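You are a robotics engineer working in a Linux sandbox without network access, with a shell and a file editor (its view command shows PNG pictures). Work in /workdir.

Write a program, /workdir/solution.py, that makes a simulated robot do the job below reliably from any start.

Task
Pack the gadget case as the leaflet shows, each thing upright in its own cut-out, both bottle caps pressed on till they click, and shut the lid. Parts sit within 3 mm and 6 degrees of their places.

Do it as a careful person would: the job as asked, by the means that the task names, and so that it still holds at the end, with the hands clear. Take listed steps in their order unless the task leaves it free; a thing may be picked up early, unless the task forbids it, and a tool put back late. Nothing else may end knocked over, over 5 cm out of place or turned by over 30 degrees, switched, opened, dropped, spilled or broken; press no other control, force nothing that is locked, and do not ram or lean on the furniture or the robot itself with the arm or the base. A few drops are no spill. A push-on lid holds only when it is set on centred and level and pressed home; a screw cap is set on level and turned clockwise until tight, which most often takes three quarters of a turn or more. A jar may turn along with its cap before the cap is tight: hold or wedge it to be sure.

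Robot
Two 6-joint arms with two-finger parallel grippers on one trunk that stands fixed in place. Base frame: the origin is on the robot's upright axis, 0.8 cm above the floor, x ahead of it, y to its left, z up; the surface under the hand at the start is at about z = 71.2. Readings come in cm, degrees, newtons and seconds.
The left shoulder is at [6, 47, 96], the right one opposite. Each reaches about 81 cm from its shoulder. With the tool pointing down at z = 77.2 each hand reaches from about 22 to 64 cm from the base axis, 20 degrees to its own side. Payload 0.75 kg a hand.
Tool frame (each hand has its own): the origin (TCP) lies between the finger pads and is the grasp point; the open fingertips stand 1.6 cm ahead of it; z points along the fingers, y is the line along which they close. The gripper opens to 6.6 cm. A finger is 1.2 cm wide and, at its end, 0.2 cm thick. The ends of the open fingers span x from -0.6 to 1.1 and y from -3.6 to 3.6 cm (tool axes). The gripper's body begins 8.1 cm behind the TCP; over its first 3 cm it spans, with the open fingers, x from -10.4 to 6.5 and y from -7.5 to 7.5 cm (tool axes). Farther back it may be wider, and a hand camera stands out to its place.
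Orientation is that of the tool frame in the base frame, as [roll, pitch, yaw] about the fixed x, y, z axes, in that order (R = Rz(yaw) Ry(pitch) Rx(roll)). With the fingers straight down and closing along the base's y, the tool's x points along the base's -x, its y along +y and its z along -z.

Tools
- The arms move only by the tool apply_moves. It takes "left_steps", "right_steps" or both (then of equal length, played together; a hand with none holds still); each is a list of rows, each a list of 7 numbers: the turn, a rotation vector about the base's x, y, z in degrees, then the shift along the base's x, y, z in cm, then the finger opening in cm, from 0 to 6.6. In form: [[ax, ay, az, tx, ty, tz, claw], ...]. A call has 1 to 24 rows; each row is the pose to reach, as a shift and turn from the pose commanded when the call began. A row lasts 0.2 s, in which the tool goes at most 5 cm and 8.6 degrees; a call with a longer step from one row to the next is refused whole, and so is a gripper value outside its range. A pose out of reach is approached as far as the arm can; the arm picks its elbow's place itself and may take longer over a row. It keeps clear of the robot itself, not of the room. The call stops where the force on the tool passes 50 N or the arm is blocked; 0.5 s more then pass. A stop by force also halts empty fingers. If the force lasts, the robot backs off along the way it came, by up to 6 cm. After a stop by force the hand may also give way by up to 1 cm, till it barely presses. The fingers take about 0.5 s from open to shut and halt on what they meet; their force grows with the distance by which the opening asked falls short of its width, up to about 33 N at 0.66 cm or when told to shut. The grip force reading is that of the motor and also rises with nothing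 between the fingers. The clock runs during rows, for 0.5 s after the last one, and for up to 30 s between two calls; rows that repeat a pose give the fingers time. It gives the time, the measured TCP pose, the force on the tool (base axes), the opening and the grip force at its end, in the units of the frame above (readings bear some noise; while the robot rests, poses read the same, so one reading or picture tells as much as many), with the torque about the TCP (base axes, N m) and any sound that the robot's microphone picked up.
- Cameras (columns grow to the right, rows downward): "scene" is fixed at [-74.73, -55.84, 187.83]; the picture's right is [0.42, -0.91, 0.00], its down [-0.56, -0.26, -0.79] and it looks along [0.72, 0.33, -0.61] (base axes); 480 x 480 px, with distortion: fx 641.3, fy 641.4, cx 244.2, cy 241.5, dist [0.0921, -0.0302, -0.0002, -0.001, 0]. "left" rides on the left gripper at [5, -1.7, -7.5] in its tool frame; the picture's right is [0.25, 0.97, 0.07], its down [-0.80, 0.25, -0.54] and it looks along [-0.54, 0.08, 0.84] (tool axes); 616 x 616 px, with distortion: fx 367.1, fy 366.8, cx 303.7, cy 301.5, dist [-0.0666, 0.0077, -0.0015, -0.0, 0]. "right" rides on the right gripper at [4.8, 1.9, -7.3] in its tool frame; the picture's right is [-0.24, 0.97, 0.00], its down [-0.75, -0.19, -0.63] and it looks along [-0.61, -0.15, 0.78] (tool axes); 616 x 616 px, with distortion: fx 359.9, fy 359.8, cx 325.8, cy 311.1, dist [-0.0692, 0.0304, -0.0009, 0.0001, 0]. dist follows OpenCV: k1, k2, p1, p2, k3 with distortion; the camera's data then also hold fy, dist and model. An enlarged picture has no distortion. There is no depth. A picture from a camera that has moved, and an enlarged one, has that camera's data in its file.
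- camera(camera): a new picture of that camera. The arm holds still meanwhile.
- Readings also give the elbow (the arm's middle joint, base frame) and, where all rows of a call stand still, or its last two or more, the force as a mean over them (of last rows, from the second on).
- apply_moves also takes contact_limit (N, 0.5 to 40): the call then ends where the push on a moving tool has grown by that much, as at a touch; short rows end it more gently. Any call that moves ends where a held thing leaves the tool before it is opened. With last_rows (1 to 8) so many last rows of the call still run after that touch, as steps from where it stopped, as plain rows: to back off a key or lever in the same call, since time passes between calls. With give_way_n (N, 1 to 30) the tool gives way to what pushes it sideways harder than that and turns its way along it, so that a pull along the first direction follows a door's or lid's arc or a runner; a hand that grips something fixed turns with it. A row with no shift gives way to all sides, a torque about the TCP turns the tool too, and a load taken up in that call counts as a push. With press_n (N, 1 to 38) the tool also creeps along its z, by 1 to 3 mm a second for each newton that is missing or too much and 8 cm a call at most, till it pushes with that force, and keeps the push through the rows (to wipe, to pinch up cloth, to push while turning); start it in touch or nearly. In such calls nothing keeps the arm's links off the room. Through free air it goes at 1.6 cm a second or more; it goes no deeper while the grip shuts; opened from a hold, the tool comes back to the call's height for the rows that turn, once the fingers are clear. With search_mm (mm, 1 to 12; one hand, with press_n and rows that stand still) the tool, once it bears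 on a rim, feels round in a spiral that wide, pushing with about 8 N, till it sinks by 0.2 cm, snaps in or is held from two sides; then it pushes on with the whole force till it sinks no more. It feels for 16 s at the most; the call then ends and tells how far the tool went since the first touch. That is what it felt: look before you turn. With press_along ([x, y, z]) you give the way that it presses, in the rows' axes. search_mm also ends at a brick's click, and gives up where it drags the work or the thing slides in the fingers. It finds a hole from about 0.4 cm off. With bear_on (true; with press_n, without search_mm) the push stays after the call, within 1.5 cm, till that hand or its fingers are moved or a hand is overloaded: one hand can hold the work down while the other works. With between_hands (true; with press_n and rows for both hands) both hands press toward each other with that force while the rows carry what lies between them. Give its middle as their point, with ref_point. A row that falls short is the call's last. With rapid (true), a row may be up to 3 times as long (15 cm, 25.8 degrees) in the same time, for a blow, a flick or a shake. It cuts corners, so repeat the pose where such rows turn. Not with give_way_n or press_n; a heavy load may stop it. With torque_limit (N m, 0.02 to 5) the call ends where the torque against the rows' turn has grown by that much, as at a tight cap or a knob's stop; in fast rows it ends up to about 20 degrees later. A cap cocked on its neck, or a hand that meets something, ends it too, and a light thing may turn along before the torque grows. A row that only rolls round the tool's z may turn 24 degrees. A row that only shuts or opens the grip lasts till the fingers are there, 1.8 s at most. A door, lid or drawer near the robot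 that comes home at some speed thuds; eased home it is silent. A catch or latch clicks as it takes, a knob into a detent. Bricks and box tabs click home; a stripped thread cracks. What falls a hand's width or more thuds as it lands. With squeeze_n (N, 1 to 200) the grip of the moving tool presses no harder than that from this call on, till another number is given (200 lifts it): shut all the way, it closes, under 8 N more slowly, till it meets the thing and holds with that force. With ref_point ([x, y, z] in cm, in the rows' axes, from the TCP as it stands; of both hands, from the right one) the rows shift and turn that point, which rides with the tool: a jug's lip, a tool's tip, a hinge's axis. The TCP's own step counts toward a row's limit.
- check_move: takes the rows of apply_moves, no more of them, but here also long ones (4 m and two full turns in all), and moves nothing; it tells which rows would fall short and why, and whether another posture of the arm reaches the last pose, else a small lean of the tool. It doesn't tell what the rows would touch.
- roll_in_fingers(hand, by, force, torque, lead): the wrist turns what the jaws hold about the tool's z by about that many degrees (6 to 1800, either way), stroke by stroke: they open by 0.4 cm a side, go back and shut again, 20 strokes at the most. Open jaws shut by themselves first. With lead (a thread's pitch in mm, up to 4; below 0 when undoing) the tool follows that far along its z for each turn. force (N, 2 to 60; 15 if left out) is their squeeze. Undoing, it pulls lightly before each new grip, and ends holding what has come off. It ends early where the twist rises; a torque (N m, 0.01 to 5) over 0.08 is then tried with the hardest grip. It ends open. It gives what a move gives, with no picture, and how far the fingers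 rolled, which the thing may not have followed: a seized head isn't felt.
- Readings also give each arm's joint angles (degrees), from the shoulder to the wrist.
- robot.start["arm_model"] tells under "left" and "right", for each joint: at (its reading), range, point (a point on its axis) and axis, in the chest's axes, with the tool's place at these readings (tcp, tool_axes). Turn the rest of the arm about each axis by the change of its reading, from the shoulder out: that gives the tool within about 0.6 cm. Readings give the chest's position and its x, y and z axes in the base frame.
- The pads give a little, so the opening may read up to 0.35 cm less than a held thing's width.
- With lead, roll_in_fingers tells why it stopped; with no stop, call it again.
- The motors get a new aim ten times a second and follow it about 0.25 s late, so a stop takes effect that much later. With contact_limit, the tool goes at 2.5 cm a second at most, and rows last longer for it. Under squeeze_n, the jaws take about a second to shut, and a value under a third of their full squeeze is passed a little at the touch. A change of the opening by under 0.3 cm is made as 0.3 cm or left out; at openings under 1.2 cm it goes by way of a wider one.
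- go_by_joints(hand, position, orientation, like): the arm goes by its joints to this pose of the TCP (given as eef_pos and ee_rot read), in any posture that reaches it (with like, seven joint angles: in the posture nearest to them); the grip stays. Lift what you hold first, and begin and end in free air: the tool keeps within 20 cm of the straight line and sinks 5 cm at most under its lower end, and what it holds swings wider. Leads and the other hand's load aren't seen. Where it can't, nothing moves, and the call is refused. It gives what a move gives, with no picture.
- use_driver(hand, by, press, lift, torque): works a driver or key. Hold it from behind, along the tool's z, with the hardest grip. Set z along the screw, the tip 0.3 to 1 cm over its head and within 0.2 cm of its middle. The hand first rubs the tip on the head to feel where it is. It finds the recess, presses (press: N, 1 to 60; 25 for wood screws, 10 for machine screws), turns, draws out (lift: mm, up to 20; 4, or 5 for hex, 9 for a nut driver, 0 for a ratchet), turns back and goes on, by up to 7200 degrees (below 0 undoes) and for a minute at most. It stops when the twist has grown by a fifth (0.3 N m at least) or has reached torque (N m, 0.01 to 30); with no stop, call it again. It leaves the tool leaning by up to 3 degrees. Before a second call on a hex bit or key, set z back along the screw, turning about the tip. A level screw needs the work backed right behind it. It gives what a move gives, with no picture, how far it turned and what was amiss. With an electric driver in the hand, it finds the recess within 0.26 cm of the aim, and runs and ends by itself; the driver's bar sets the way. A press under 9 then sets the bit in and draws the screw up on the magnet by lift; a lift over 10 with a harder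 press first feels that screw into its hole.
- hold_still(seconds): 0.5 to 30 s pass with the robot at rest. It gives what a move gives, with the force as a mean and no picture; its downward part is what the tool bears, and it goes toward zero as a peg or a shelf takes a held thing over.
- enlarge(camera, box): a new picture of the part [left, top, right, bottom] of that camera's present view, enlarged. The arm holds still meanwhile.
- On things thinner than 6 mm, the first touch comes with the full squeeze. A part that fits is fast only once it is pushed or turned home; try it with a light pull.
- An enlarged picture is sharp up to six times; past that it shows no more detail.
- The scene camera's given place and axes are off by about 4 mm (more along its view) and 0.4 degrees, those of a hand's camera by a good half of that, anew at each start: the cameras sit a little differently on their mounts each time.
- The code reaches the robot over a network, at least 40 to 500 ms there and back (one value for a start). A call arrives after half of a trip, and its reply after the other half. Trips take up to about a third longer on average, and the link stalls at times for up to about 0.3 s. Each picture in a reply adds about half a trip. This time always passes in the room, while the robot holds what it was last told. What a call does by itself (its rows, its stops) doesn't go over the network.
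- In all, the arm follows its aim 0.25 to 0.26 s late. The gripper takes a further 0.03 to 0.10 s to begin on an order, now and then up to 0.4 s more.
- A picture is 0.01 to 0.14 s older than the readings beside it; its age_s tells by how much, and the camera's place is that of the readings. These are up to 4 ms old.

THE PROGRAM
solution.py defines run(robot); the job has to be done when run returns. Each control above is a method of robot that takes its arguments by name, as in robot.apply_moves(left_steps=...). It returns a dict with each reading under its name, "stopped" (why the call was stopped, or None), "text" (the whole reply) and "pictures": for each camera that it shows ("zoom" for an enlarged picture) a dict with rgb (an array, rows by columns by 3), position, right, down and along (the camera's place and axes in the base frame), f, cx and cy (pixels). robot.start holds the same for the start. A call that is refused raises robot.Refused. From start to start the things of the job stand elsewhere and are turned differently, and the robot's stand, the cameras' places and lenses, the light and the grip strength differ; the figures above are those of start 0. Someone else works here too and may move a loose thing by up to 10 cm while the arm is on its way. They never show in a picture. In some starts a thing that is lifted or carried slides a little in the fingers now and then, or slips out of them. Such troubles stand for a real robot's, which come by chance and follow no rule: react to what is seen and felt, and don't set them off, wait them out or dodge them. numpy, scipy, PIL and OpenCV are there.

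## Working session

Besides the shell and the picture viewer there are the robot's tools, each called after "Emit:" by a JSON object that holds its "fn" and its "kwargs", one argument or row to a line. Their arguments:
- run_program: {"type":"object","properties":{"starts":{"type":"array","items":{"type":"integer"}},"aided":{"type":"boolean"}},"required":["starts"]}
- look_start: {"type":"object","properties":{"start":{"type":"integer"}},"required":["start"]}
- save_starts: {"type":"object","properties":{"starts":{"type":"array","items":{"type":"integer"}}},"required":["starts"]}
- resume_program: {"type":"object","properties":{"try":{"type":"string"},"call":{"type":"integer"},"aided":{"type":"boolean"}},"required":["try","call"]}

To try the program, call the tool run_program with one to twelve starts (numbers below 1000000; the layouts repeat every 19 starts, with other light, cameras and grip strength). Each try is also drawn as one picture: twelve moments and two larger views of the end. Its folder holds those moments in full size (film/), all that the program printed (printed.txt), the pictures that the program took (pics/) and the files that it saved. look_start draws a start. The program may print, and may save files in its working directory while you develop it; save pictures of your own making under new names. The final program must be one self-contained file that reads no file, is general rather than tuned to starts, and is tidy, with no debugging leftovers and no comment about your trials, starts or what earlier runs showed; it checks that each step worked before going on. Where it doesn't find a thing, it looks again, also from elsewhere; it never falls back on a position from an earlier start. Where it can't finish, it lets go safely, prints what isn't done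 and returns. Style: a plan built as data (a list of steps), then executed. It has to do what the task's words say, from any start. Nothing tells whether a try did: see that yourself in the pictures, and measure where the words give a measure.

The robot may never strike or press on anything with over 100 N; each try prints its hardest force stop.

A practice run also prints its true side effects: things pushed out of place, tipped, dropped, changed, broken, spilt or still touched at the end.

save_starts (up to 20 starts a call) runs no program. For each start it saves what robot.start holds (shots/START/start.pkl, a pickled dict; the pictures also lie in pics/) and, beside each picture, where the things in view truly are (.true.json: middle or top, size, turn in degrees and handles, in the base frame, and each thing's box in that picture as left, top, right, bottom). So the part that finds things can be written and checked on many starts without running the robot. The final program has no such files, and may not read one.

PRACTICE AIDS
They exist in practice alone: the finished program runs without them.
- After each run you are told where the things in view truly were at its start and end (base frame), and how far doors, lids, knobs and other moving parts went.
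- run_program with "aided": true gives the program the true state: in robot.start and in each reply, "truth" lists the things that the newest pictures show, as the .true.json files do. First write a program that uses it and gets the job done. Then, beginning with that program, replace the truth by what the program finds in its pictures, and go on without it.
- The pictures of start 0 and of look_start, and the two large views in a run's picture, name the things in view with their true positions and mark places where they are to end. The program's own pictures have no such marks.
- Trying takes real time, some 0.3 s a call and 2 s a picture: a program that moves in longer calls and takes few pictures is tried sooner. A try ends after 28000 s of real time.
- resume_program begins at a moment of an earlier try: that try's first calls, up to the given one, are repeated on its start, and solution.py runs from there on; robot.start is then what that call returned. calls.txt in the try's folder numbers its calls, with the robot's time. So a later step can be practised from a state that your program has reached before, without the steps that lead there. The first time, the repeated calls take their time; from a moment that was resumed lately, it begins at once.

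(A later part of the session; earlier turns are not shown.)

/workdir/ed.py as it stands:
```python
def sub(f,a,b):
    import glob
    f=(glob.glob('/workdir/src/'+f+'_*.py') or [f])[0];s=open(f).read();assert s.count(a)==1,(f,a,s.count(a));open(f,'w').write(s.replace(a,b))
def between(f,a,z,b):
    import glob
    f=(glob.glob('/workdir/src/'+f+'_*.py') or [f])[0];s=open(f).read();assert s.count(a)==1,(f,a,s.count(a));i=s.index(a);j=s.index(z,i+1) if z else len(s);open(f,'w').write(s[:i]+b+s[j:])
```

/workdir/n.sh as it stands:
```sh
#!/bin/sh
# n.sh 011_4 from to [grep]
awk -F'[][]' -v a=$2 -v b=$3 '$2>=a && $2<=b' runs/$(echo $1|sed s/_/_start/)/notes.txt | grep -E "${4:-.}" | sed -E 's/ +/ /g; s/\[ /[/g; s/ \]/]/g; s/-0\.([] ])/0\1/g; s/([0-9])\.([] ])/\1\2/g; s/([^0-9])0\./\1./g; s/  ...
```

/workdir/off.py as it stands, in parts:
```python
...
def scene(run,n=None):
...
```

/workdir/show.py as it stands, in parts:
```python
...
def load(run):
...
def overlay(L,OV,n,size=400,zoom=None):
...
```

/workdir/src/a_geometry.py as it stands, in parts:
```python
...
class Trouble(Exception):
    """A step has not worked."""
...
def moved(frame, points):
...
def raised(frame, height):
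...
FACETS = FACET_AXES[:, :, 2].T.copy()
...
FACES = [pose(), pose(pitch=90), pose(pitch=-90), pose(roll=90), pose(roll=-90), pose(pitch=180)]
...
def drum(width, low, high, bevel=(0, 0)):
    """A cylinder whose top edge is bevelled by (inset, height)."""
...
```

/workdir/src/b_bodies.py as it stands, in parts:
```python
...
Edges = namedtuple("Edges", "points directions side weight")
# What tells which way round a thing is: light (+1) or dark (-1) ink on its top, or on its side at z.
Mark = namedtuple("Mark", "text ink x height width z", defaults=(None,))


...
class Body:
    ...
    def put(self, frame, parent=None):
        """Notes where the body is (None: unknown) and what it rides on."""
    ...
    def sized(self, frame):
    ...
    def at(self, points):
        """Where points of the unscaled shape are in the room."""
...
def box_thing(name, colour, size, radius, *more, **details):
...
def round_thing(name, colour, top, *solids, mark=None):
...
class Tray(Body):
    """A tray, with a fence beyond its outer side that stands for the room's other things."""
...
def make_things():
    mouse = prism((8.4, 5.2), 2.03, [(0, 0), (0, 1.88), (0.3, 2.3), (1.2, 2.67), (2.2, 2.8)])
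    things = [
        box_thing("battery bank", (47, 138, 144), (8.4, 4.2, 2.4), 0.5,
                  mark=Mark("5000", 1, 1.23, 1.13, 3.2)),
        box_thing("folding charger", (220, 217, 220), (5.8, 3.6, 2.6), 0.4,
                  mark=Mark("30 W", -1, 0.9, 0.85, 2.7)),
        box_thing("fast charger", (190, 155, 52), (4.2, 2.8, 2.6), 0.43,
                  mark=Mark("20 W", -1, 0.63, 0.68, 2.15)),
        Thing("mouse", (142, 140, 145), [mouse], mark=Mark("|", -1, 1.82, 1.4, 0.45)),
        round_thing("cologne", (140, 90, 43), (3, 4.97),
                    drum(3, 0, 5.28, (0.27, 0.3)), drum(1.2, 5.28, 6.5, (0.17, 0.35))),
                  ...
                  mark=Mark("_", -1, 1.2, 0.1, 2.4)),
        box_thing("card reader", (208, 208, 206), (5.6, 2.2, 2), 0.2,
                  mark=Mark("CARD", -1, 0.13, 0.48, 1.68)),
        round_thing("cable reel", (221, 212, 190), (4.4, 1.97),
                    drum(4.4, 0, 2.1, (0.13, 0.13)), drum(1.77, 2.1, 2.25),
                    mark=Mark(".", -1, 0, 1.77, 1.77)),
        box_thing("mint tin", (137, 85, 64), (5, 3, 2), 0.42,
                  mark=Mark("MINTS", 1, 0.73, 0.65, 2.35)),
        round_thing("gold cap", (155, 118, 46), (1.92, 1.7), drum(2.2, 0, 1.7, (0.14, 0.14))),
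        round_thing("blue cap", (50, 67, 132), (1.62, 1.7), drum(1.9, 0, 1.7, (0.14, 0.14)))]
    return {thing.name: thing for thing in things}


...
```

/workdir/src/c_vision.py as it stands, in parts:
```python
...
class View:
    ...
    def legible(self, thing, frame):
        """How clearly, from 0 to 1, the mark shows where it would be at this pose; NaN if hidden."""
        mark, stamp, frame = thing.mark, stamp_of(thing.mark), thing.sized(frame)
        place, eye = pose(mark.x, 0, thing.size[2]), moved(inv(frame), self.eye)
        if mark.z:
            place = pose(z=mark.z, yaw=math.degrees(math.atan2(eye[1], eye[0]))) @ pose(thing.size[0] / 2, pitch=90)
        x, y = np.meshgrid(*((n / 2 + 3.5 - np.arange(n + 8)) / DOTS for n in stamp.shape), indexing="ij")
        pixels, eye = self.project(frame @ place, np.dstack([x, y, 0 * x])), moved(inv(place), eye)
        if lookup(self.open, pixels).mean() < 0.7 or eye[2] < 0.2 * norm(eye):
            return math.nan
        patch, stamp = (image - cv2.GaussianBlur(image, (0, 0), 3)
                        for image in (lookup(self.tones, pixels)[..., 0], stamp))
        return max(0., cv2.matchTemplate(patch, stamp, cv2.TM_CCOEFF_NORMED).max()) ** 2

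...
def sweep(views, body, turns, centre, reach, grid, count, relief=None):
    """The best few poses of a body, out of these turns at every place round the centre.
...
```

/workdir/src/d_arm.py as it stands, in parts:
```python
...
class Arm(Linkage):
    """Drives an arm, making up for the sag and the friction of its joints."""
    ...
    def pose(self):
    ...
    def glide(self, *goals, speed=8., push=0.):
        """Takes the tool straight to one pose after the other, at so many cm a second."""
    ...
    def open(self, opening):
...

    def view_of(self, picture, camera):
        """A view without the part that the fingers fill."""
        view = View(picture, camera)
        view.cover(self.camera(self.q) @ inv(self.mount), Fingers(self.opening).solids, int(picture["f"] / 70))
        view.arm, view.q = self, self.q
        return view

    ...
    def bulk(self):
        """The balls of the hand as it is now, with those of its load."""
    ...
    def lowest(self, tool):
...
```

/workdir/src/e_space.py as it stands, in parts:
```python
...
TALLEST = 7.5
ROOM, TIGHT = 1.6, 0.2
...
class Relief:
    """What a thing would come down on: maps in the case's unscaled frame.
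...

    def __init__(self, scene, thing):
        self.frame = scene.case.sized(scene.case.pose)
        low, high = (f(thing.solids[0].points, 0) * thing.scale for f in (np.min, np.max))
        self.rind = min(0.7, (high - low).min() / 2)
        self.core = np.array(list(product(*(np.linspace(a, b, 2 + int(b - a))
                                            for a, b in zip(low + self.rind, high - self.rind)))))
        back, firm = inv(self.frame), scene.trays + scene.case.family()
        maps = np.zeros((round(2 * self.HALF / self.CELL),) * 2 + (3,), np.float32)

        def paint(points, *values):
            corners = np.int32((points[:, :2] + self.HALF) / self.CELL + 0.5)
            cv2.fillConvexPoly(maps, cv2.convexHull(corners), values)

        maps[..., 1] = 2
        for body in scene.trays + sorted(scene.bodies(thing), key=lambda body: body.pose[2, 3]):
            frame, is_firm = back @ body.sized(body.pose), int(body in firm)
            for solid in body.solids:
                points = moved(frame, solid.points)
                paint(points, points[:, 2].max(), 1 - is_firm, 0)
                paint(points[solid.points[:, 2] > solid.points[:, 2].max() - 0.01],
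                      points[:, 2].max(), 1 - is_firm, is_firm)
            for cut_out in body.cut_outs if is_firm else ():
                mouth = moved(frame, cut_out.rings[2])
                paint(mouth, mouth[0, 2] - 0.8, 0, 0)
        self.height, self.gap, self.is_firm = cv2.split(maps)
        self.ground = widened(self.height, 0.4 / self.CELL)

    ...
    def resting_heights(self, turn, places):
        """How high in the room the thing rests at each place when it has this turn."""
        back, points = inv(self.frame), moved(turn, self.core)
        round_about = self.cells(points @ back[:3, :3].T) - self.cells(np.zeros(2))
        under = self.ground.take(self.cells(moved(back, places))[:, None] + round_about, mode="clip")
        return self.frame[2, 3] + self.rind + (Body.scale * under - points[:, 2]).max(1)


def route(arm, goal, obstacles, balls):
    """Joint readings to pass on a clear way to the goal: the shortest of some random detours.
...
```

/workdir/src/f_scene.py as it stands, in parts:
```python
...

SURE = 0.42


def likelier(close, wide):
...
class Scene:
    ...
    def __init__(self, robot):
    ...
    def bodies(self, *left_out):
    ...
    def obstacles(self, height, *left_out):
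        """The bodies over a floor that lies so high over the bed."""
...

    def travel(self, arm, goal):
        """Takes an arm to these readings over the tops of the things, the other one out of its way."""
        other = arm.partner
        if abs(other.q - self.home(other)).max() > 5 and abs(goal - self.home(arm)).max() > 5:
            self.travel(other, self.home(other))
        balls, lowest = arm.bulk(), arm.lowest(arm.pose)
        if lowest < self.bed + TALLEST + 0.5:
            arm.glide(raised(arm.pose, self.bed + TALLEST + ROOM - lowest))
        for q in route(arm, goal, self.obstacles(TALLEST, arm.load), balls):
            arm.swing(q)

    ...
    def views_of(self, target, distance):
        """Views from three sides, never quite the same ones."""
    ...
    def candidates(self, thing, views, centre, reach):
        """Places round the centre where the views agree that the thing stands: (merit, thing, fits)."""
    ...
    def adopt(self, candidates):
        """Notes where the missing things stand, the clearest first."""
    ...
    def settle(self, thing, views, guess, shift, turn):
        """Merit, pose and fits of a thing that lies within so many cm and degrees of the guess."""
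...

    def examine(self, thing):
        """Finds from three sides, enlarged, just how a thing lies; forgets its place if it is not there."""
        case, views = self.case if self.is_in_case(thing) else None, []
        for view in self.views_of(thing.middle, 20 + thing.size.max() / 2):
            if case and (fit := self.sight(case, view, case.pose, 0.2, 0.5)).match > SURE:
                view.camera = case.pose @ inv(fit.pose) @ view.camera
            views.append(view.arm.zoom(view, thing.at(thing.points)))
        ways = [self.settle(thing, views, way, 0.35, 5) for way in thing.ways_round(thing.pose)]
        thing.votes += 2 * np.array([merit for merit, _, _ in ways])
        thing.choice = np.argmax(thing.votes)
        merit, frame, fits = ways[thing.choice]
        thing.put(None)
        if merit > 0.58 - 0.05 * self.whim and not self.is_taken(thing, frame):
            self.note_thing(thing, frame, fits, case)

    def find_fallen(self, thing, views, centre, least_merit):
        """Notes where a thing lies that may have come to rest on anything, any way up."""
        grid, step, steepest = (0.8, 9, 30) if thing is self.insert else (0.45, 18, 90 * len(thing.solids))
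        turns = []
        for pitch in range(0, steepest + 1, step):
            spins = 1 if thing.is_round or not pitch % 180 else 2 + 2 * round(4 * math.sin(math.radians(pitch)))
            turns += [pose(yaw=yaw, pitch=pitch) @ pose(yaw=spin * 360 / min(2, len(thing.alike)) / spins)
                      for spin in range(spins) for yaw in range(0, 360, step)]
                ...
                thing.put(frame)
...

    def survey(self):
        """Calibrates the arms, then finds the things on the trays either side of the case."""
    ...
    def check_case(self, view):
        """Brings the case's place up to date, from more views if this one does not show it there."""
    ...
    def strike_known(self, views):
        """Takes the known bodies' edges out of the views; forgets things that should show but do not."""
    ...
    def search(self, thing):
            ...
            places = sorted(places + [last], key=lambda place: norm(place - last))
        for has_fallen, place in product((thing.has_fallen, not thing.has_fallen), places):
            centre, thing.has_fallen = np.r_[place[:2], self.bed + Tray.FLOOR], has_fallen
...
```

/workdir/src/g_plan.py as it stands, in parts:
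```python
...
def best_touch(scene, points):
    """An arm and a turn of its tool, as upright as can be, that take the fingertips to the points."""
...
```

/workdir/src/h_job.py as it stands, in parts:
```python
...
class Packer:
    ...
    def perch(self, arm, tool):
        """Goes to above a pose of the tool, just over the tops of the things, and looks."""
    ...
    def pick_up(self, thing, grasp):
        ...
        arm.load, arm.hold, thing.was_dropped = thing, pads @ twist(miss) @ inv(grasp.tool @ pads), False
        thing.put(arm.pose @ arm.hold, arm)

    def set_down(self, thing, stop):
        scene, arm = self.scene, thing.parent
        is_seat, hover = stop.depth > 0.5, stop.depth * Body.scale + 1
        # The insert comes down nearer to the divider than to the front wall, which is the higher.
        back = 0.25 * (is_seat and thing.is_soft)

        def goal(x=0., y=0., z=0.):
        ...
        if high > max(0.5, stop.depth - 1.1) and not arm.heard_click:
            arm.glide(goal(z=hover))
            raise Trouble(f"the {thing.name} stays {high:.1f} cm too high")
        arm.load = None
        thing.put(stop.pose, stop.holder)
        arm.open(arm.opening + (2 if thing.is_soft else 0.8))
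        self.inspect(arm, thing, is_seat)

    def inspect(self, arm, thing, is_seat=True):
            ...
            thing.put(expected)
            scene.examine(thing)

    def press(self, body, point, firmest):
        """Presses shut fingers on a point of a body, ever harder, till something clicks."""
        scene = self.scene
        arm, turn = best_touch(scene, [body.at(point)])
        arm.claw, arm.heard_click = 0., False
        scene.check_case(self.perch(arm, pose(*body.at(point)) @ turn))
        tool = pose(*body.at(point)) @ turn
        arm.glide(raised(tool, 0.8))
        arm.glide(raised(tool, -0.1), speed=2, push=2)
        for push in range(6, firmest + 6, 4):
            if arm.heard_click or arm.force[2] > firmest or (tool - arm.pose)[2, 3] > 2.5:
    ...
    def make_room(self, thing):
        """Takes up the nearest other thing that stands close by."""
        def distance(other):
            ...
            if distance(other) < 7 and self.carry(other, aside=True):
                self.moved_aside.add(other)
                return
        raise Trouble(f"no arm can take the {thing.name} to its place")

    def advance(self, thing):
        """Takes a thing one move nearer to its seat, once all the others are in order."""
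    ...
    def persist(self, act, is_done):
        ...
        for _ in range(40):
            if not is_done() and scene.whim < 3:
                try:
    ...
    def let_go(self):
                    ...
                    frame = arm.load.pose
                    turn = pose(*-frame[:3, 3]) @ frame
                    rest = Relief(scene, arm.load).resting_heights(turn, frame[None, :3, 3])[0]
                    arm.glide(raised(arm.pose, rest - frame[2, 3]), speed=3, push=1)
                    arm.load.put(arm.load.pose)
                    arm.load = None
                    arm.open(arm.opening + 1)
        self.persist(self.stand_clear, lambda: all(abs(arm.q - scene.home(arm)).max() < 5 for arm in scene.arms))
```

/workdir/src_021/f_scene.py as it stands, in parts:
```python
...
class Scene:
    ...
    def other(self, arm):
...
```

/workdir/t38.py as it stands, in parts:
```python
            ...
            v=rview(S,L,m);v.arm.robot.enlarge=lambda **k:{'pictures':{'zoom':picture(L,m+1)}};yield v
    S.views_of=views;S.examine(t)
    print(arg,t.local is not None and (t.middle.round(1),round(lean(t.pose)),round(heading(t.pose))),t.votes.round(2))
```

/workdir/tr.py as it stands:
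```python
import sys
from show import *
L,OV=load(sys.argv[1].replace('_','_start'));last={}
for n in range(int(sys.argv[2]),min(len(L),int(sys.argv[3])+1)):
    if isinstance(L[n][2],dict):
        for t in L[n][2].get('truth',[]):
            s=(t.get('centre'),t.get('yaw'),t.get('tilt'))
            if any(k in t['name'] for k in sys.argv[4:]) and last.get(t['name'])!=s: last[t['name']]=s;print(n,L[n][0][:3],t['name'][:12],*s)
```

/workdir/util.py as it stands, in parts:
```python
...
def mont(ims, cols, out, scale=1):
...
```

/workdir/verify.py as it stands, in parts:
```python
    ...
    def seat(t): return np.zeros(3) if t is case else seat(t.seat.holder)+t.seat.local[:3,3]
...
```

View /workdir/tmp/a.png

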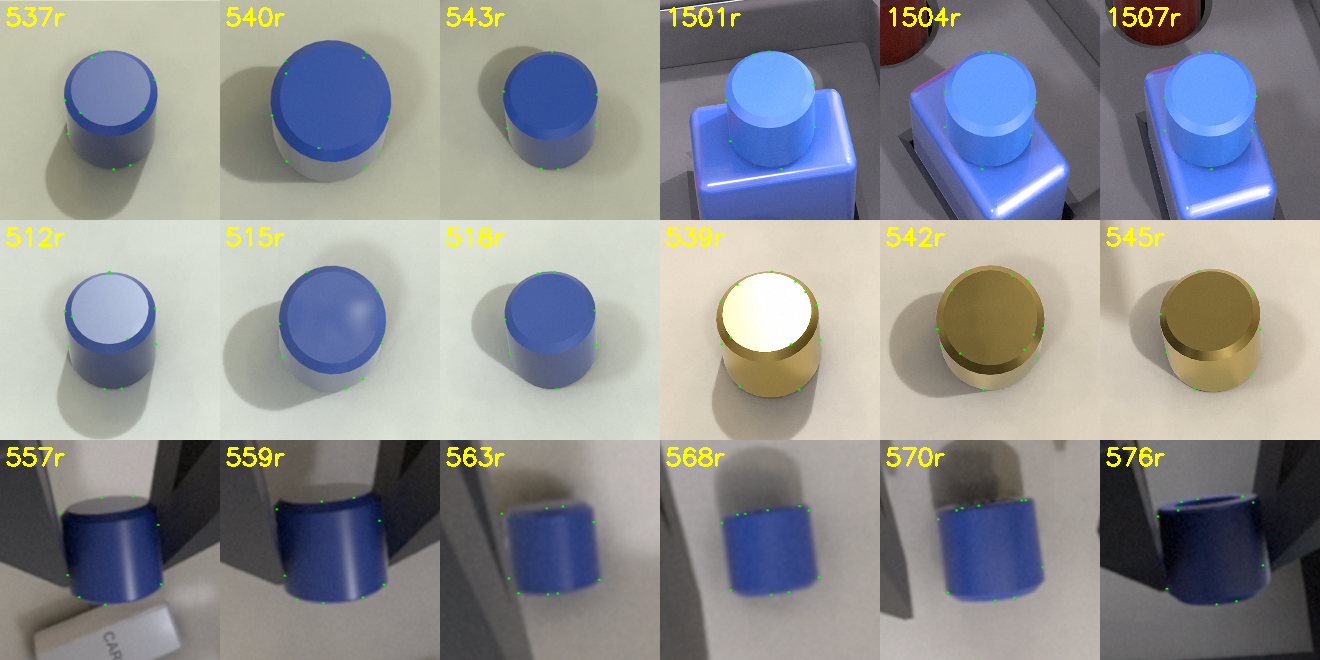

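```bash
cd /workdir && rm tmp/*.png; ./n.sh 030_53 589 660 'PICK|PUT'|cut -c1-100;  ./n.sh 030_54 1200 1400 'PICK|PUT|EXAMINED \('|cut -c1-100; python tr.py 030_54 585 1400 "cologne cap"|head -20; python - <<'E'
from show import *
ims=[]
def add(r,a,b,kind):
    global ims
    L,OV=load(r);ims+=[overlay(L,{n:[(f[0],f[1],f[2][::4],*f[3:]) for f in OV[n]]},n,220,'cap') for n in range(a,b+1) if L[n][0]==kind][:6]
add('030_start53',590,610,'camera');add('030_start58',588,600,'enlarge');add('030_start58',855,868,'enlarge')
mont(ims,6,'tmp/a.png')
E
```

```text
[589] PUT blue cap None [41.31 -23.22 73.4] 70 depth .3
[599] PICK blue cap right [41.51 -23.38 73.34] w 1.85 tool z [.2 .54 -.82] x [.29 .77 .57]
[605] PUT blue cap mist bottle [0 0 4.97] -90 depth 1.23
[615] PUT blue cap mist bottle [0 0 4.97] -150 depth 1.23
[624] PUT blue cap mist bottle [0 0 4.97] -165 depth 1.23
[632] PUT blue cap None [43.15 -17.34 73.37] 85 depth .3
[642] PICK blue cap right [43.17 -17.39 73.23] w 1.85 tool z [.07 .66 -.74] x [.08 .74 .67]
[648] PUT blue cap mist bottle [0 0 4.97] -90 depth 1.23
[657] PUT blue cap mist bottle [0 0 4.97] -90 depth 1.23
[1313] EXAMINED (array([44.25, 2.3 , 75.42]), 84, 172, False) [1.29 1.39]
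[1321] PICK gold cap left [44.25 2.3 75.42] w 2.2 tool z [.37 .01 -.93] x [.92 -.14 .36]
[1331] PUT gold cap None [37.84 29.49 74.49] 32 depth .3
[1343] PICK gold cap left [38.02 29.6 73.88] w 2.18 tool z [.62 .39 -.68] x [.58 .36 .74]
[1351] PUT gold cap cologne [0 0 5.28] -165 depth 1.22
[1373] PICK insert right [58.19 -23.46 73.37] w 4.95 tool z [.03 -.26 -.96] x [-.12 .96 -.27]
[1382] PUT insert case [-4.2 0 3.72] 0 depth 1.3
585 cam cologne cap [40.1, 2.4, 76.6] -31.0 0
589 app cologne cap [40.1, 2.5, 76.6] -30.0 0
590 app cologne cap [40.2, 2.4, 83.0] -31.0 0
591 app cologne cap [43.9, 2.5, 75.4] 82.0 90
1331 app cologne cap [43.9, 2.5, 75.4] 84.0 90
1332 app cologne cap [44.0, 2.5, 83.3] 83.0 90
1333 app cologne cap [44.3, 8.8, 83.6] 108.0 97
1334 app cologne cap [43.3, 14.8, 84.1] 137.0 103
1335 app cologne cap [40.4, 22.9, 83.7] -168.0 101
1336 app cologne cap [35.7, 29.3, 83.5] -59.0 91
1338 app cologne cap [35.7, 29.4, 75.9] -59.0 91
1340 app cologne cap [35.9, 29.3, 74.6] -59.0 91
1341 app cologne cap [36.0, 29.4, 74.1] -56.0 90
1352 app cologne cap [36.1, 29.4, 83.5] -56.0 90
1353 app cologne cap [41.3, 23.1, 84.6] 140.0 68
1354 app cologne cap [45.0, 19.0, 83.8] 160.0 35
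1355 app cologne cap [48.8, 15.3, 83.1] -172.0 1
1357 app cologne cap [48.6, 15.5, 81.6] -172.0 0
1359 app cologne cap [48.8, 15.7, 79.4] -172.0 0
1371 app cologne cap [48.8, 15.8, 79.3] -171.0 0
```

View /workdir/tmp/a.png

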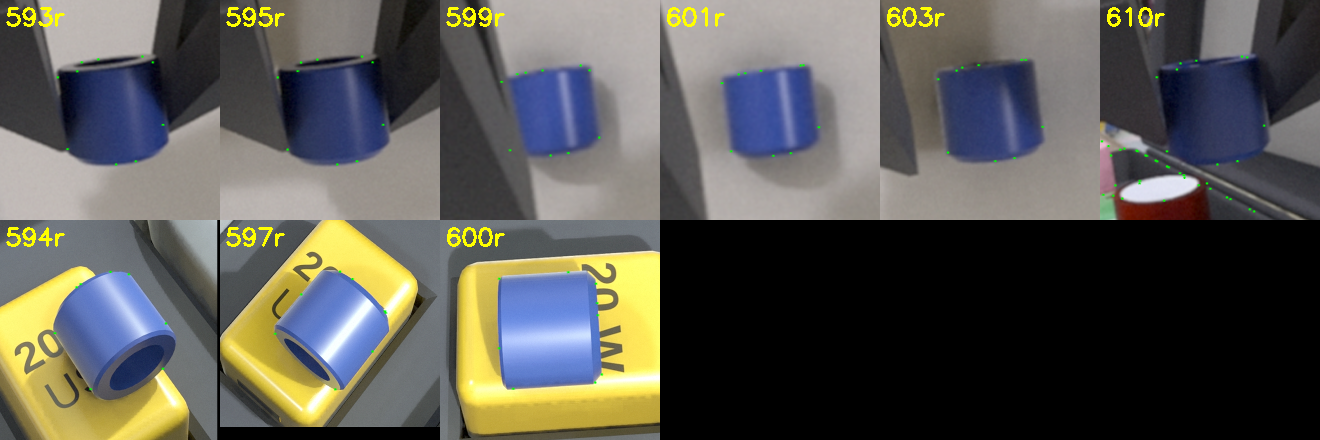

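```bash
cd /workdir && python - <<'E'
from ed import *
sub('b','''# What tells which way round a thing is: light (+1) or dark (-1) ink on its top, or on its side at z.
''','''# What tells which way round a thing is: light (+1) or dark (-1) ink on its top,
# else on its side at z, or on its foot where z is 0.
''')
sub('b','''        round_thing("gold cap", (155, 118, 46), (1.92, 1.7), drum(2.2, 0, 1.7, (0.14, 0.14))),
        round_thing("blue cap", (50, 67, 132), (1.62, 1.7), drum(1.9, 0, 1.7, (0.14, 0.14)))]''',
'''        round_thing("gold cap", (155, 118, 46), (1.92, 1.7), drum(2.2, 0, 1.7, (0.14, 0.14)), mark=bore),
        round_thing("blue cap", (50, 67, 132), (1.62, 1.7), drum(1.9, 0, 1.7, (0.14, 0.14)), mark=bore)]''')
sub('b','''    things = [
        box_thing("battery''','''    bore = Mark(".", -1, 0, 1.26, 1.26, 0)
    things = [
        box_thing("battery''')
sub('c','''        place, eye = pose(mark.x, 0, thing.size[2]), moved(inv(frame), self.eye)
''','''        place = pose(mark.x, 0, thing.size[2]) if mark.z is None else FACES[5]
        eye = moved(inv(frame), self.eye)
''')
E
sed -i 's/    S.views_of=views;S.examine(t)/    S.views_of=views;LG=[];View.legible=lambda *a,f=globals().setdefault("LEG",View.legible):(LG.append(round(float(f(*a)),2)),f(*a))[1];S.examine(t);print(LG[:6],end=" ")/' t38.py
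python t38.py 030_53:blue:532 030_57:blue:1496 030_58:blue:507 030_52:gold:534 030_58:blue:590 030_54:gold:1302 030_54:blue:528; python tr.py 030_57 255 300 flash|tail -2; ./n.sh 030_57 265 1330 'EXAMINED \(|PICK|PUT'|cut -c1-100;  rm tmp/*.png; python t35.py 030_54:gold:594 030_57:flash:265
```

```text
[nan, nan, nan, 0.03, 0.0, 0.0] 030_53:blue:532 (array([ 35.9, -30. ,  73. ]), 1, -110) [1.57 1.51]
[nan, nan, nan, 0.01, 0.04, 0.06] 030_57:blue:1496 (array([53.2, -4.5, 77.7]), 1, -10) [1.49 1.51]
[nan, nan, nan, 0.05, 0.0, 0.0] 030_58:blue:507 (array([ 45.1, -32.4,  72.7]), 0, -141) [1.56 1.41]
[nan, nan, nan, 0.02, 0.0, 0.0] 030_52:gold:534 (array([ 33.6, -35. ,  73.8]), 1, -107) [1.59 1.51]
[0.13, nan, nan, nan, nan, nan] 030_58:blue:590 (array([39.2, -0.8, 75.5]), 89, -177) [1.72 1.49]
[nan, nan, nan, 0.27, nan, nan] 030_54:gold:1302 (array([44.9,  2.2, 75.3]), 85, 172) [1.33 1.77]
[nan, nan, nan, 0.04, 0.0, 0.0] 030_54:blue:528 (array([ 39. , -31.4,  73.9]), 1, -63) [1.59 1.38]
262 app mini flashli [56.1, 5.8, 75.1] -8.0 77
263 app mini flashli [56.1, 5.8, 75.1] -8.0 76
[1268] EXAMINED (array([55.63, 2.98, 74.33]), 76, 75, False) [3.31 1.08]
[1268] PICK flashlight left [55.63 2.98 74.33] w 2.59 tool z [.13 -.6 -.79] x [-.53 -.72 .45]
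[1275] PUT flashlight case [5.21 -4.89 .4] 15 depth 2.37
[1285] PICK mist bottle left [59.93 35.74 71.86] w 3.46 tool z [.09 -.02 -1] x [-.95 .29 -.09]
[1292] PUT mist bottle case [-4.19 -2.33 3] 135 depth .0
[1301] PICK mist bottle right [46.72 4.76 74.51] w 2.11 tool z [.62 .34 -.7] x [-.62 -.34 -.71]
[1310] PUT mist bottle case [5.21 -9.81 .4] 180 depth 2.37
[1320] PICK adaptor right [40.15 -25.76 71.84] w 3.07 tool z [0 0 -1] x [-.6 .8 0]
[1327] PUT adaptor None [32.74 -14.01 71.9] -58 depth .3
030_54 gold 1 [46.  6.] 3s [(0.46, [58.8, 25.8, 73.2], 51), (0.42, [45.0, 2.5, 74.4], 18), (0.35, [44.9, 2.9, 75.7], 57)]
030_54 gold 0 [46.  6.] 4s [(0.53, [41.5, 2.4, 76.1], 90), (0.45, [58.8, 25.6, 73.2], 51), (0.38, [50.3, 14.8, 78.2], 28)]
030_57 flash 1 [58.  4.] 6s [(0.46, [67.2, 20.4, 76.2], 143), (0.41, [55.9, 8.1, 77.4], 154), (0.4, [58.4, 8.1, 76.0], 123)]
030_57 flash 0 [58.  4.] 6s [(0.65, [55.7, 3.0, 74.2], 76), (0.63, [55.7, 2.9, 74.2], 77), (0.53, [56.7, 8.5, 77.1], 151)]
```

View /workdir/tmp/a.png

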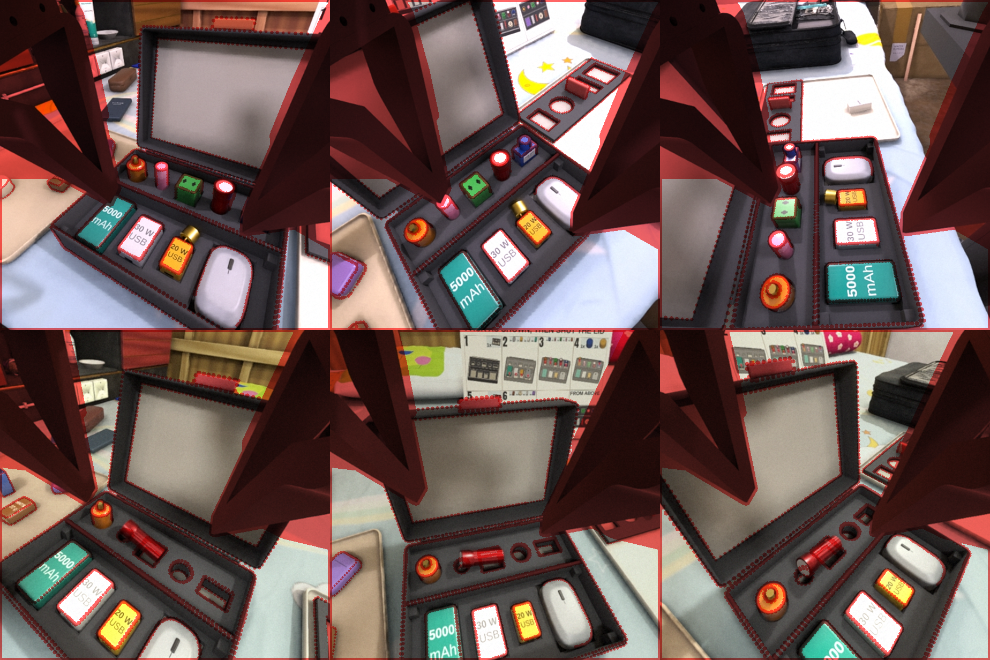

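```bash
cd /workdir; grep -c "mark=bore" src/b_bodies.py; ./n.sh 030_57 265 1270 'EXAMINE'|paste - -|grep -E "\[5[56]\.[0-9]+ [23]\."|cut -c1-110|head -8; ./n.sh 030_54 594 1320 'EXAMINE'|paste - -|grep -E "\[4[345]\.[0-9]+ [123]\."|cut -c1-110|head; ./n.sh 030_55 120 275 'PICK|PUT|EXAMINED|TROUBLE|REPLY'|uniq|cut -c1-120|head -24; python tr.py 030_55 124 240 mouse "gadget case"|awk 'NR<5||NR%2'|head -30; rm -f tmp/*.png; python show.py 030_55 139-146 210-216 s=300 c=4
```

```text
2
[1258] EXAMINE flashlight [55.65 2.9 74.14]	[1268] EXAMINED (array([55.63, 2.98, 74.33]), 76, 75, False) [3.31
[1159] EXAMINE gold cap [45.14 3.1 75.49]	[1169] EXAMINED False [.73 .95]
[1169] EXAMINE gold cap [44.8 1.51 75.7]	[1179] EXAMINED False [.82 .77]
[1293] EXAMINE gold cap [44.92 3.06 76.02]	[1303] EXAMINED False [.84 .74]
[1303] EXAMINE gold cap [45.81 2.29 75.69]	[1313] EXAMINED (array([44.25, 2.3 , 75.42]), 84, 172, False) [1.29
[125] PUT mouse case [-8.4 -9.6 4.85] -75 depth .0
[130] TROUBLE the mouse slipped out of the fingers
[146] EXAMINED (array([52.83, 20.19, 73.81]), 92, 175, False) [1.26 1.16 1.01 .99]
[146] PICK earbud case left [47.42 26.74 71.79] w 4.16 tool z [-.09 .02 -1] x [-.97 .24 .09]
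[152] PUT earbud case None [47.48 46.86 71.89] 102 depth .3
[157] TROUBLE the earbud case slipped out of the fingers
[174] EXAMINED (array([47.7 , 42.69, 73.89]), 179, -133, False) [1.11 1.12 1.67 1.7]
[174] PICK mint tin left [41.85 22.8 71.79] w 2.84 tool z [-.11 .23 -.97] x [-.42 .87 .26]
[180] PUT mint tin case [-8.4 -12 4.85] -45 depth .0
[185] TROUBLE the mint tin has slid in the fingers
[185] PUT mint tin None [43.2 23.01 71.89] 12 depth .3
[189] REPLY None ['heard: thud']
[192] TROUBLE the mint tin slipped out of the fingers
[210] EXAMINED (array([43.19, 23.11, 71.39]), 2, 12, False) [1.29 2.57 1.67 1.68]
[210] TROUBLE no arm can take the mouse to its place
[210] PICK mouse left [52.83 20.19 73.81] w 2.6 tool z [0 .03 -1] x [1 .07 .01]
[217] TROUBLE something is in the way of the left hand
[217] PICK mouse left [52.9 20.24 73.92] w 3.3 tool z [.7 -.2 -.68] x [-.7 -.02 -.71]
[227] PUT mouse case [-4.19 7.45 7] 90 depth .0
[229] TROUBLE something is in the way of the left hand
[229] PUT mouse case [-4.19 7.45 7] 90 depth .0
[231] TROUBLE something is in the way of the left hand
[231] PUT mouse case [-5.16 7.05 7] 75 depth .0
[233] TROUBLE something is in the way of the left hand
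124 app gadget case [45.8, 4.2, 73.6] -89.0 0
124 app travel mouse [46.8, 44.3, 73.0] 92.0 0
126 app travel mouse [46.8, 44.4, 81.7] 92.0 0
127 app travel mouse [53.2, 18.5, 73.7] -60.0 93
128 app travel mouse [53.1, 18.5, 73.6] -93.0 93
217 app gadget case [46.1, 4.3, 73.6] -90.0 0
227 app travel mouse [53.1, 18.3, 73.7] 54.0 90
228 app travel mouse [52.6, 18.5, 81.5] -73.0 93
229 app travel mouse [53.4, 18.9, 73.8] 161.0 90
230 app travel mouse [52.9, 19.0, 81.4] -77.0 94
231 app travel mouse [53.7, 19.5, 73.9] -171.0 90
232 app travel mouse [53.3, 19.6, 81.7] -82.0 95
233 app travel mouse [54.0, 20.1, 74.0] -6.0 90
234 app travel mouse [53.3, 20.3, 81.5] -62.0 95
235 app travel mouse [54.1, 20.5, 74.1] -5.0 90
236 app travel mouse [53.7, 20.5, 81.8] -58.0 95
237 app travel mouse [54.3, 20.8, 74.2] -6.0 90
238 app travel mouse [53.8, 21.0, 81.7] -42.0 95
239 app travel mouse [54.6, 21.2, 74.4] -7.0 90
240 app travel mouse [54.0, 21.3, 81.8] -33.0 94
```

View /workdir/tmp/a.png

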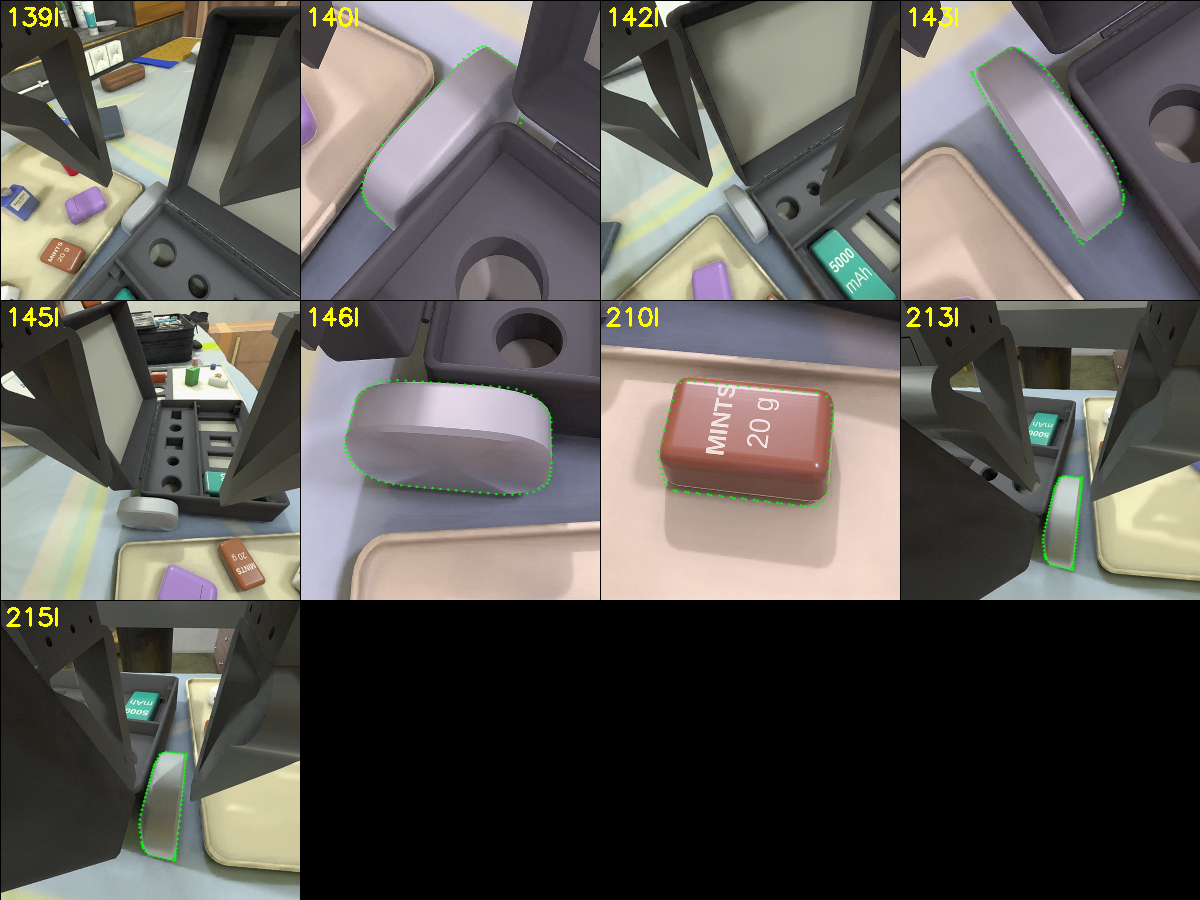

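```bash
cd /workdir && python tr.py 030_55 150 175 earbud|tail -1; python verify.py 030 2>&1 | cut -c1-250; python - <<'E'
from ed import *
sub('f','''SURE = 0.42
''','''SURE = 0.42
WILDEST = 3.
''')
sub('f','''    def examine(self, thing):''','''    def examine(self, thing, ease=0.):''')
sub('f','merit > 0.58 - 0.05 * self.whim and','merit > 0.58 - max(ease / 2, 0.05 * self.whim) and')
between('f','    def find_fallen(','    def survey(','''    def find_fallen(self, thing, views, centre, least_merit, ease):
        """Notes where a thing lies that may have come to rest on anything or in a gap, any way up."""
        grid, step, steepest = (0.8, 9, 30) if thing is self.insert else (0.45, 18, 90 * len(thing.solids))
        turns, relief = [], Relief(self, thing, self.random.uniform(0, min(1.2, 20 * ease)))
        for pitch in range(0, steepest + 1, step):
            spins = 1 if thing.is_round or not pitch % 180 else 2 + 2 * round(4 * math.sin(math.radians(pitch)))
            turns += [pose(yaw=yaw, pitch=pitch) @ pose(yaw=spin * 360 / min(2, len(thing.alike)) / spins)
                      for spin in range(spins) for yaw in range(0, 360, step)]
        seats = [other.seat.pose for body in self.bodies() for other in body.contents
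                 if not other.is_packed and (other.size >= thing.size)[:2].all()]
        found = [self.settle(thing, views, guess, 0.2, 3) for guess in seats]
        found += [self.settle(thing, views, guess, grid, step / 2)
                  for guess in sweep(views, thing, turns, centre, 20, grid, 6, relief)]
        for merit, frame, _ in sorted(found, key=lambda entry: -entry[0])[:2]:
            if merit > least_merit - ease / 2 and thing.local is None:
                thing.votes, thing.choice = 0, 0
                thing.put(frame)
                self.examine(thing, ease)

''')
between('f','        for has_fallen, place in product((thing.has_fallen',None,'''        for ease, has_fallen, place in product(np.linspace(0, 0.25, 6), (thing.has_fallen, not thing.has_fallen), places):
            centre, thing.has_fallen = np.r_[place[:2], self.bed + Tray.FLOOR], has_fallen
            views = list(self.views_of(centre, 32 - 25 * ease))
            if has_fallen:
                self.find_fallen(thing, views, centre, 0.55, ease)
            self.strike_known(views)
            if not has_fallen:
                self.adopt(self.candidates(thing, views, centre, 16))
            elif thing.local is None:
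                self.find_fallen(thing, views, centre, 0.45, ease)
            if thing.local is not None:
                return
        self.whim = WILDEST
        raise Trouble(f"the {thing.name} is not to be found")
''')
sub('e','''    def __init__(self, scene, thing):
        self.frame = scene.case.sized(scene.case.pose)
''','''    def __init__(self, scene, thing, sunk=0.):
        self.frame, self.sunk = scene.case.sized(scene.case.pose), sunk
''')
sub('e','return self.frame[2, 3] + self.rind + (','return self.frame[2, 3] + self.rind - self.sunk + (')
sub('h','scene.whim < 3:','scene.whim < WILDEST:')
sub('f','''        balls, lowest = arm.bulk(), arm.lowest(arm.pose)
        if lowest < self.bed + TALLEST + 0.5:
            arm.glide(raised(arm.pose, self.bed + TALLEST + ROOM - lowest))
        for q in route(arm, goal, self.obstacles(TALLEST, arm.load), balls):
''','''        self.rise(arm)
        for q in route(arm, goal, self.obstacles(TALLEST, arm.load), arm.bulk()):
''')
sub('f','''    def travel(self''','''    def rise(self, arm):
        way = self.bed + TALLEST + ROOM - arm.lowest(arm.pose)
        if way > 1.1:
            arm.glide(raised(arm.pose, way))

    def travel(self''')
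sub('h','''        thing.put(arm.pose @ arm.hold, arm)
''','''        thing.put(arm.pose @ arm.hold, arm)
        try:
            scene.rise(arm)
        except Trouble:
            if arm.load and norm((arm.pose - goal)[:3, 3]) < 2:
                arm.release(arm.pose @ arm.hold)
            raise
''')
sub('h','''        arm.load = None
        thing.put(stop.pose, stop.holder)
        arm.open(arm.opening + (2 if thing.is_soft else 0.8))
''','''        arm.release(stop.pose, stop.holder)
''')
sub('h','''                    arm.load.put(arm.load.pose)
                    arm.load = None
                    arm.open(arm.opening + 1)
''','''                    arm.release(arm.load.pose)
''')
sub('d','''    def view_of(self''','''    def release(self, frame, holder=None):
        """Lets go of the load, which then stands at this pose."""
        thing, self.load = self.load, None
        thing.put(frame, holder)
        self.open(self.opening + (2 if thing.is_soft else 0.8))

    def view_of(self''')
sub('h','''            arm.glide(goal(z=hover))
            raise Trouble(f"the {thing.name} stays''','''            arm.glide(goal(z=hover))
            if thing.has_fallen:
                thing.votes[thing.choice] -= 0.15
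            raise Trouble(f"the {thing.name} stays''')
E
grep -n "has_fallen" src/*.py | cut -c1-150
```

```text
154 app earbud case [48.0, 42.2, 72.8] -43.0 180
030_start52 t 2534 all seated 104:thud 514:snap 602:snap 639:thud 891:click
030_start53 t 1874 ['insert [  8.5 -31.8  -3.1] yaw 179.0 tilt 0 @736', 'earbud case [ 9.8 10.7 -3.4] yaw 107.0 tilt 0 @736', 'card reader [ -9.3 -30.5  -3.4] yaw 138.0 tilt 0 @736', 'cable reel [-7.8 33.5 -3.4] yaw 0.0 tilt 0 @736', 'mint tin [-1.4 
030_start54 t 4168 ['gold cap [-0.1  0.1  0.3] yaw 0.0 tilt 0 @1627', 'blue cap [0.  0.1 0.3] yaw 0.0 tilt 0 @1420'] 560:snap 1371:snap 1618:click
030_start55 t 888 ['insert [ 19.  -32.2  -3.2] yaw 166.0 tilt 0 @275', 'battery bank [ 0.  -0.1  0.9] yaw 0.0 tilt 2 @275', 'folding charger [-13.4  10.8  -0.1] yaw 148.0 tilt 0 @275', 'fast charger [-14.2  33.1  -0.1] yaw 127.0 tilt 0 @275', 'mouse 
030_start57 t 4798 ['insert [ 13.9 -33.2  -3.2] yaw 177.0 tilt 0 @1636', 'earbud case [12.5 14.7 -3.5] yaw 39.0 tilt 0 @1636', 'card reader [ -6.2 -35.7  -3.5] yaw 25.0 tilt 0 @1636', 'cable reel [-4.7 33.4 -3.5] yaw 0.0 tilt 0 @1636', 'mint tin [ 2.
030_start58 t 4562 ['insert [ 16.8 -29.1  -3.1] yaw 179.0 tilt 0 @1835', 'earbud case [12.4 16.1 -3.4] yaw 129.0 tilt 0 @1835', 'card reader [ -3.6 -29.3  -3.4] yaw 51.0 tilt 0 @1835', 'cable reel [-5.1 38.  -3.4] yaw 0.0 tilt 0 @1835', 'mint tin [ 1
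src/b_bodies.py:29:    has_fallen = was_dropped = False
src/b_bodies.py:100:                         for turn in self.alike if self.has_fallen or turn[2, 2] > 0.5])
src/d_arm.py:155:            lost.has_fallen = lost.was_dropped = True
src/f_scene.py:190:        if thing.mark and not (thing.is_round or thing.has_fallen):
src/f_scene.py:352:        tilt = 3 if thing.parent or thing.has_fallen else 0.2
src/f_scene.py:392:        for ease, has_fallen, place in product(np.linspace(0, 0.25, 6), (thing.has_fallen, not thing.has_fallen), places):
src/f_scene.py:393:            centre, thing.has_fallen = np.r_[place[:2], self.bed + Tray.FLOOR], has_fallen
src/f_scene.py:395:            if has_fallen:
src/f_scene.py:398:            if not has_fallen:
src/g_plan.py:128:    obstacles, is_upright = scene.obstacles(Tray.FLOOR, thing), not thing.has_fallen or thing.is_soft
src/g_plan.py:148:        elif faces is all_faces and (thing.has_fallen or scene.whim):
src/h_job.py:92:            if thing.has_fallen:
```

```bash
cd /workdir
python - <<'E'
from ed import *
sub('f','''                self.adopt(self.candidates(thing, views, centre, 16))
            elif thing.local is None:
''','''                self.adopt(self.candidates(thing, views, centre, 16))
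                if thing.local is not None and thing.was_dropped:
                    thing.has_fallen, thing.votes, thing.choice = True, 0, 0
                    self.examine(thing, ease)
            elif thing.local is None:
''')
sub('h','''    def press(self, body, point, firmest):
        """Presses shut fingers on a point of a body, ever harder, till something clicks."""
        scene = self.scene
        arm, turn = best_touch(scene, [body.at(point)])
        arm.claw, arm.heard_click = 0., False
        scene.check_case(self.perch(arm, pose(*body.at(point)) @ turn))
        tool = pose(*body.at(point)) @ turn
        arm.glide(raised(tool, 0.8))
        arm.glide(raised(tool, -0.1), speed=2, push=2)
''','''    def touch(self, body, point):
        """Sets shut fingers lightly on a point of a body; gives the arm and its tool's pose there."""
        scene = self.scene
        arm, turn = best_touch(scene, [body.at(point)])
        arm.claw, arm.heard_click = 0., False
        view = self.perch(arm, pose(*body.at(point)) @ turn)
        if body.parent:
            scene.check_case(view)
        tool = pose(*body.at(point)) @ turn
        arm.glide(raised(tool, 0.8))
        arm.glide(raised(tool, -0.1), speed=2, push=2)
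        return arm, tool

    def nudge(self, thing):
        """Drags a thing a little towards open ground, with the fingertips on its top."""
        scene, solid, frame = self.scene, thing.solids[0], thing.pose
        relief, middle = Relief(scene, thing), thing.size * (0, 0, 0.5)
        rise = ((solid.support - middle @ FACETS) / np.maximum(frame[2, :3] @ FACETS, 1e-3)).min()
        ways = [pose(yaw=yaw)[:3, 0] for yaw in scene.random.uniform(0, 360, 10)]
        way = min(ways, key=lambda way: relief.resting_heights(frame, frame[:3, 3] + np.outer((1, 2, 3), way)).sum())
        arm, tool = self.touch(thing, middle + rise * frame[2, :3])
        arm.glide(raised(tool, -0.1), pose(*2 * way) @ raised(tool, -0.1), speed=2, push=4)
        scene.examine(thing)

    def press(self, body, point, firmest):
        """Presses on a point of a body, ever harder, till something clicks."""
        arm, tool = self.touch(body, point)
''')
sub('h','''        scene.examine(thing)

    def press(''','''        thing.put(pose(*way) @ frame)
        thing.put(None)

    def press(''')
sub('h','''                self.moved_aside.add(other)
                return
''','''                self.moved_aside.add(other)
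                return
        if thing.has_fallen and self.scene.whim > 0.5:
            self.nudge(thing)
''')
sub('h','''"""Takes up the nearest other thing that stands close by."""''','''"""Takes up the nearest other thing that stands close by, else shifts a fallen thing itself."""''')
sub('h','''                    turn = pose(*-frame[:3, 3]) @ frame
                    rest = Relief(scene, arm.load).resting_heights(turn, frame[None, :3, 3])[0]
''','''                    rest = Relief(scene, arm.load).resting_heights(frame, frame[None, :3, 3])[0]
''')
sub('e','back, points = inv(self.frame), moved(turn, self.core)','back, points = inv(self.frame), self.core @ turn[:3, :3].T')
E
grep -n "def nudge" -A 14 src/h_job.py; ./n.sh 030_55 100 131 STEP; ./n.sh 030_52 400 443 'STEP|EXAMINED'; ./n.sh 030_53 240 276 'STEP|EXAMINED'; cat x1.py
```

```text
127:    def nudge(self, thing):
128-        """Drags a thing a little towards open ground, with the fingertips on its top."""
129-        scene, solid, frame = self.scene, thing.solids[0], thing.pose
130-        relief, middle = Relief(scene, thing), thing.size * (0, 0, 0.5)
131-        rise = ((solid.support - middle @ FACETS) / np.maximum(frame[2, :3] @ FACETS, 1e-3)).min()
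132-        ways = [pose(yaw=yaw)[:3, 0] for yaw in scene.random.uniform(0, 360, 10)]
133-        way = min(ways, key=lambda way: relief.resting_heights(frame, frame[:3, 3] + np.outer((1, 2, 3), way)).sum())
134-        arm, tool = self.touch(thing, middle + rise * frame[2, :3])
135-        arm.glide(raised(tool, -0.1), pose(*2 * way) @ raised(tool, -0.1), speed=2, push=4)
136-        thing.put(pose(*way) @ frame)
137-        thing.put(None)
138-
139-    def press(self, body, point, firmest):
140-        """Presses on a point of a body, ever harder, till something clicks."""
141-        arm, tool = self.touch(body, point)
[119] STEP pack
[415] STEP pack
[443] EXAMINED (array([47.27, 6.44, 75.68]), 71, 138, False) [1.28 1.04]
[276] EXAMINED (array([51.9 , -8.55, 77.4]), 180, 175, False) [1.52 1.53 1.57 1.59]
resume('025_start39',347)
def _again(p):
    t=p.scene.insert;t.put(t.pose,p.scene.case);t.note_seat=lambda:None
    def act():
        if not t.is_held: p.carry(t)
    p.persist(act,lambda:t.is_held);del t.note_seat;p.pack('insert')
PLAN[8:]=[(_again,)]*3
```

```bash
cd /workdir && python tr.py 030_53 254 360 "body mist"|awk 'NR<6||NR%3==0'; ./n.sh 030_53 259 380 'EXAMINED|PICK|PUT'|cut -c1-120; rm -f tmp/*.png; python show.py 030_53 270 273 276 030_52 437 440 443 s=250 c=6
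```

```text
254 app body mist bo [52.0, -8.9, 78.8] -95.0 1
256 app body mist bo [51.9, -9.0, 75.4] -95.0 0
257 app body mist bo [51.9, -9.1, 75.4] -95.0 0
258 go_ body mist bo [51.7, -9.3, 75.4] -95.0 0
259 go_ body mist bo [51.6, -9.3, 75.4] -95.0 0
260 app body mist bo [51.4, -10.0, 75.4] -96.0 0
305 app body mist bo [51.8, -10.0, 84.0] -96.0 0
309 app body mist bo [29.3, -20.5, 75.7] 96.0 92
322 app body mist bo [29.3, -20.4, 73.9] -102.0 90
325 app body mist bo [43.8, -11.9, 83.0] -132.0 136
330 app body mist bo [52.1, -9.8, 75.4] -95.0 179
351 app body mist bo [52.3, -9.7, 75.4] -95.0 179
354 app body mist bo [29.0, -22.1, 82.9] -58.0 90
357 app body mist bo [30.4, -19.4, 86.2] -131.0 130
[276] EXAMINED (array([51.9 , -8.55, 77.4]), 180, 175, False) [1.52 1.53 1.57 1.59]
[276] PICK mist bottle right [51.9 -8.55 77.4] w 2.2 tool z [.1 .7 -.71] x [-.06 -.71 -.7]
[298] EXAMINED (array([51.92, -8.63, 77.49]), 179, -5, False) [1.54 1.56 1.63 1.63]
[298] PICK mist bottle right [51.92 -8.63 77.49] w 2.2 tool z [.16 .69 -.71] x [-.06 -.71 -.7]
[304] PUT mist bottle None [29.49 -18.37 74.18] -177 depth .3
[314] PICK mist bottle right [29.67 -18.37 73.69] w 2.15 tool z [.11 .65 -.75] x [.06 .75 .66]
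[322] PUT mist bottle case [5.21 -9.81 .4] 0 depth 2.37
[344] EXAMINED (array([52.09, -9.3 , 78.39]), 180, 174, False) [3.26 3.28 2.87 2.89]
[344] PICK mist bottle right [52.09 -9.3 78.39] w 2.15 tool z [.07 .7 -.71] x [-.07 -.7 -.71]
[351] PUT mist bottle None [29.49 -18.37 74.21] 164 depth .3
[355] PUT mist bottle None [28.92 -24.4 74.2] 164 depth .3
[366] PICK mist bottle right [28.84 -24.46 74.04] w 2.15 tool z [-.07 -.71 -.7] x [.05 .7 -.71]
[374] PUT mist bottle case [5.21 -9.81 .4] 180 depth 2.37
```

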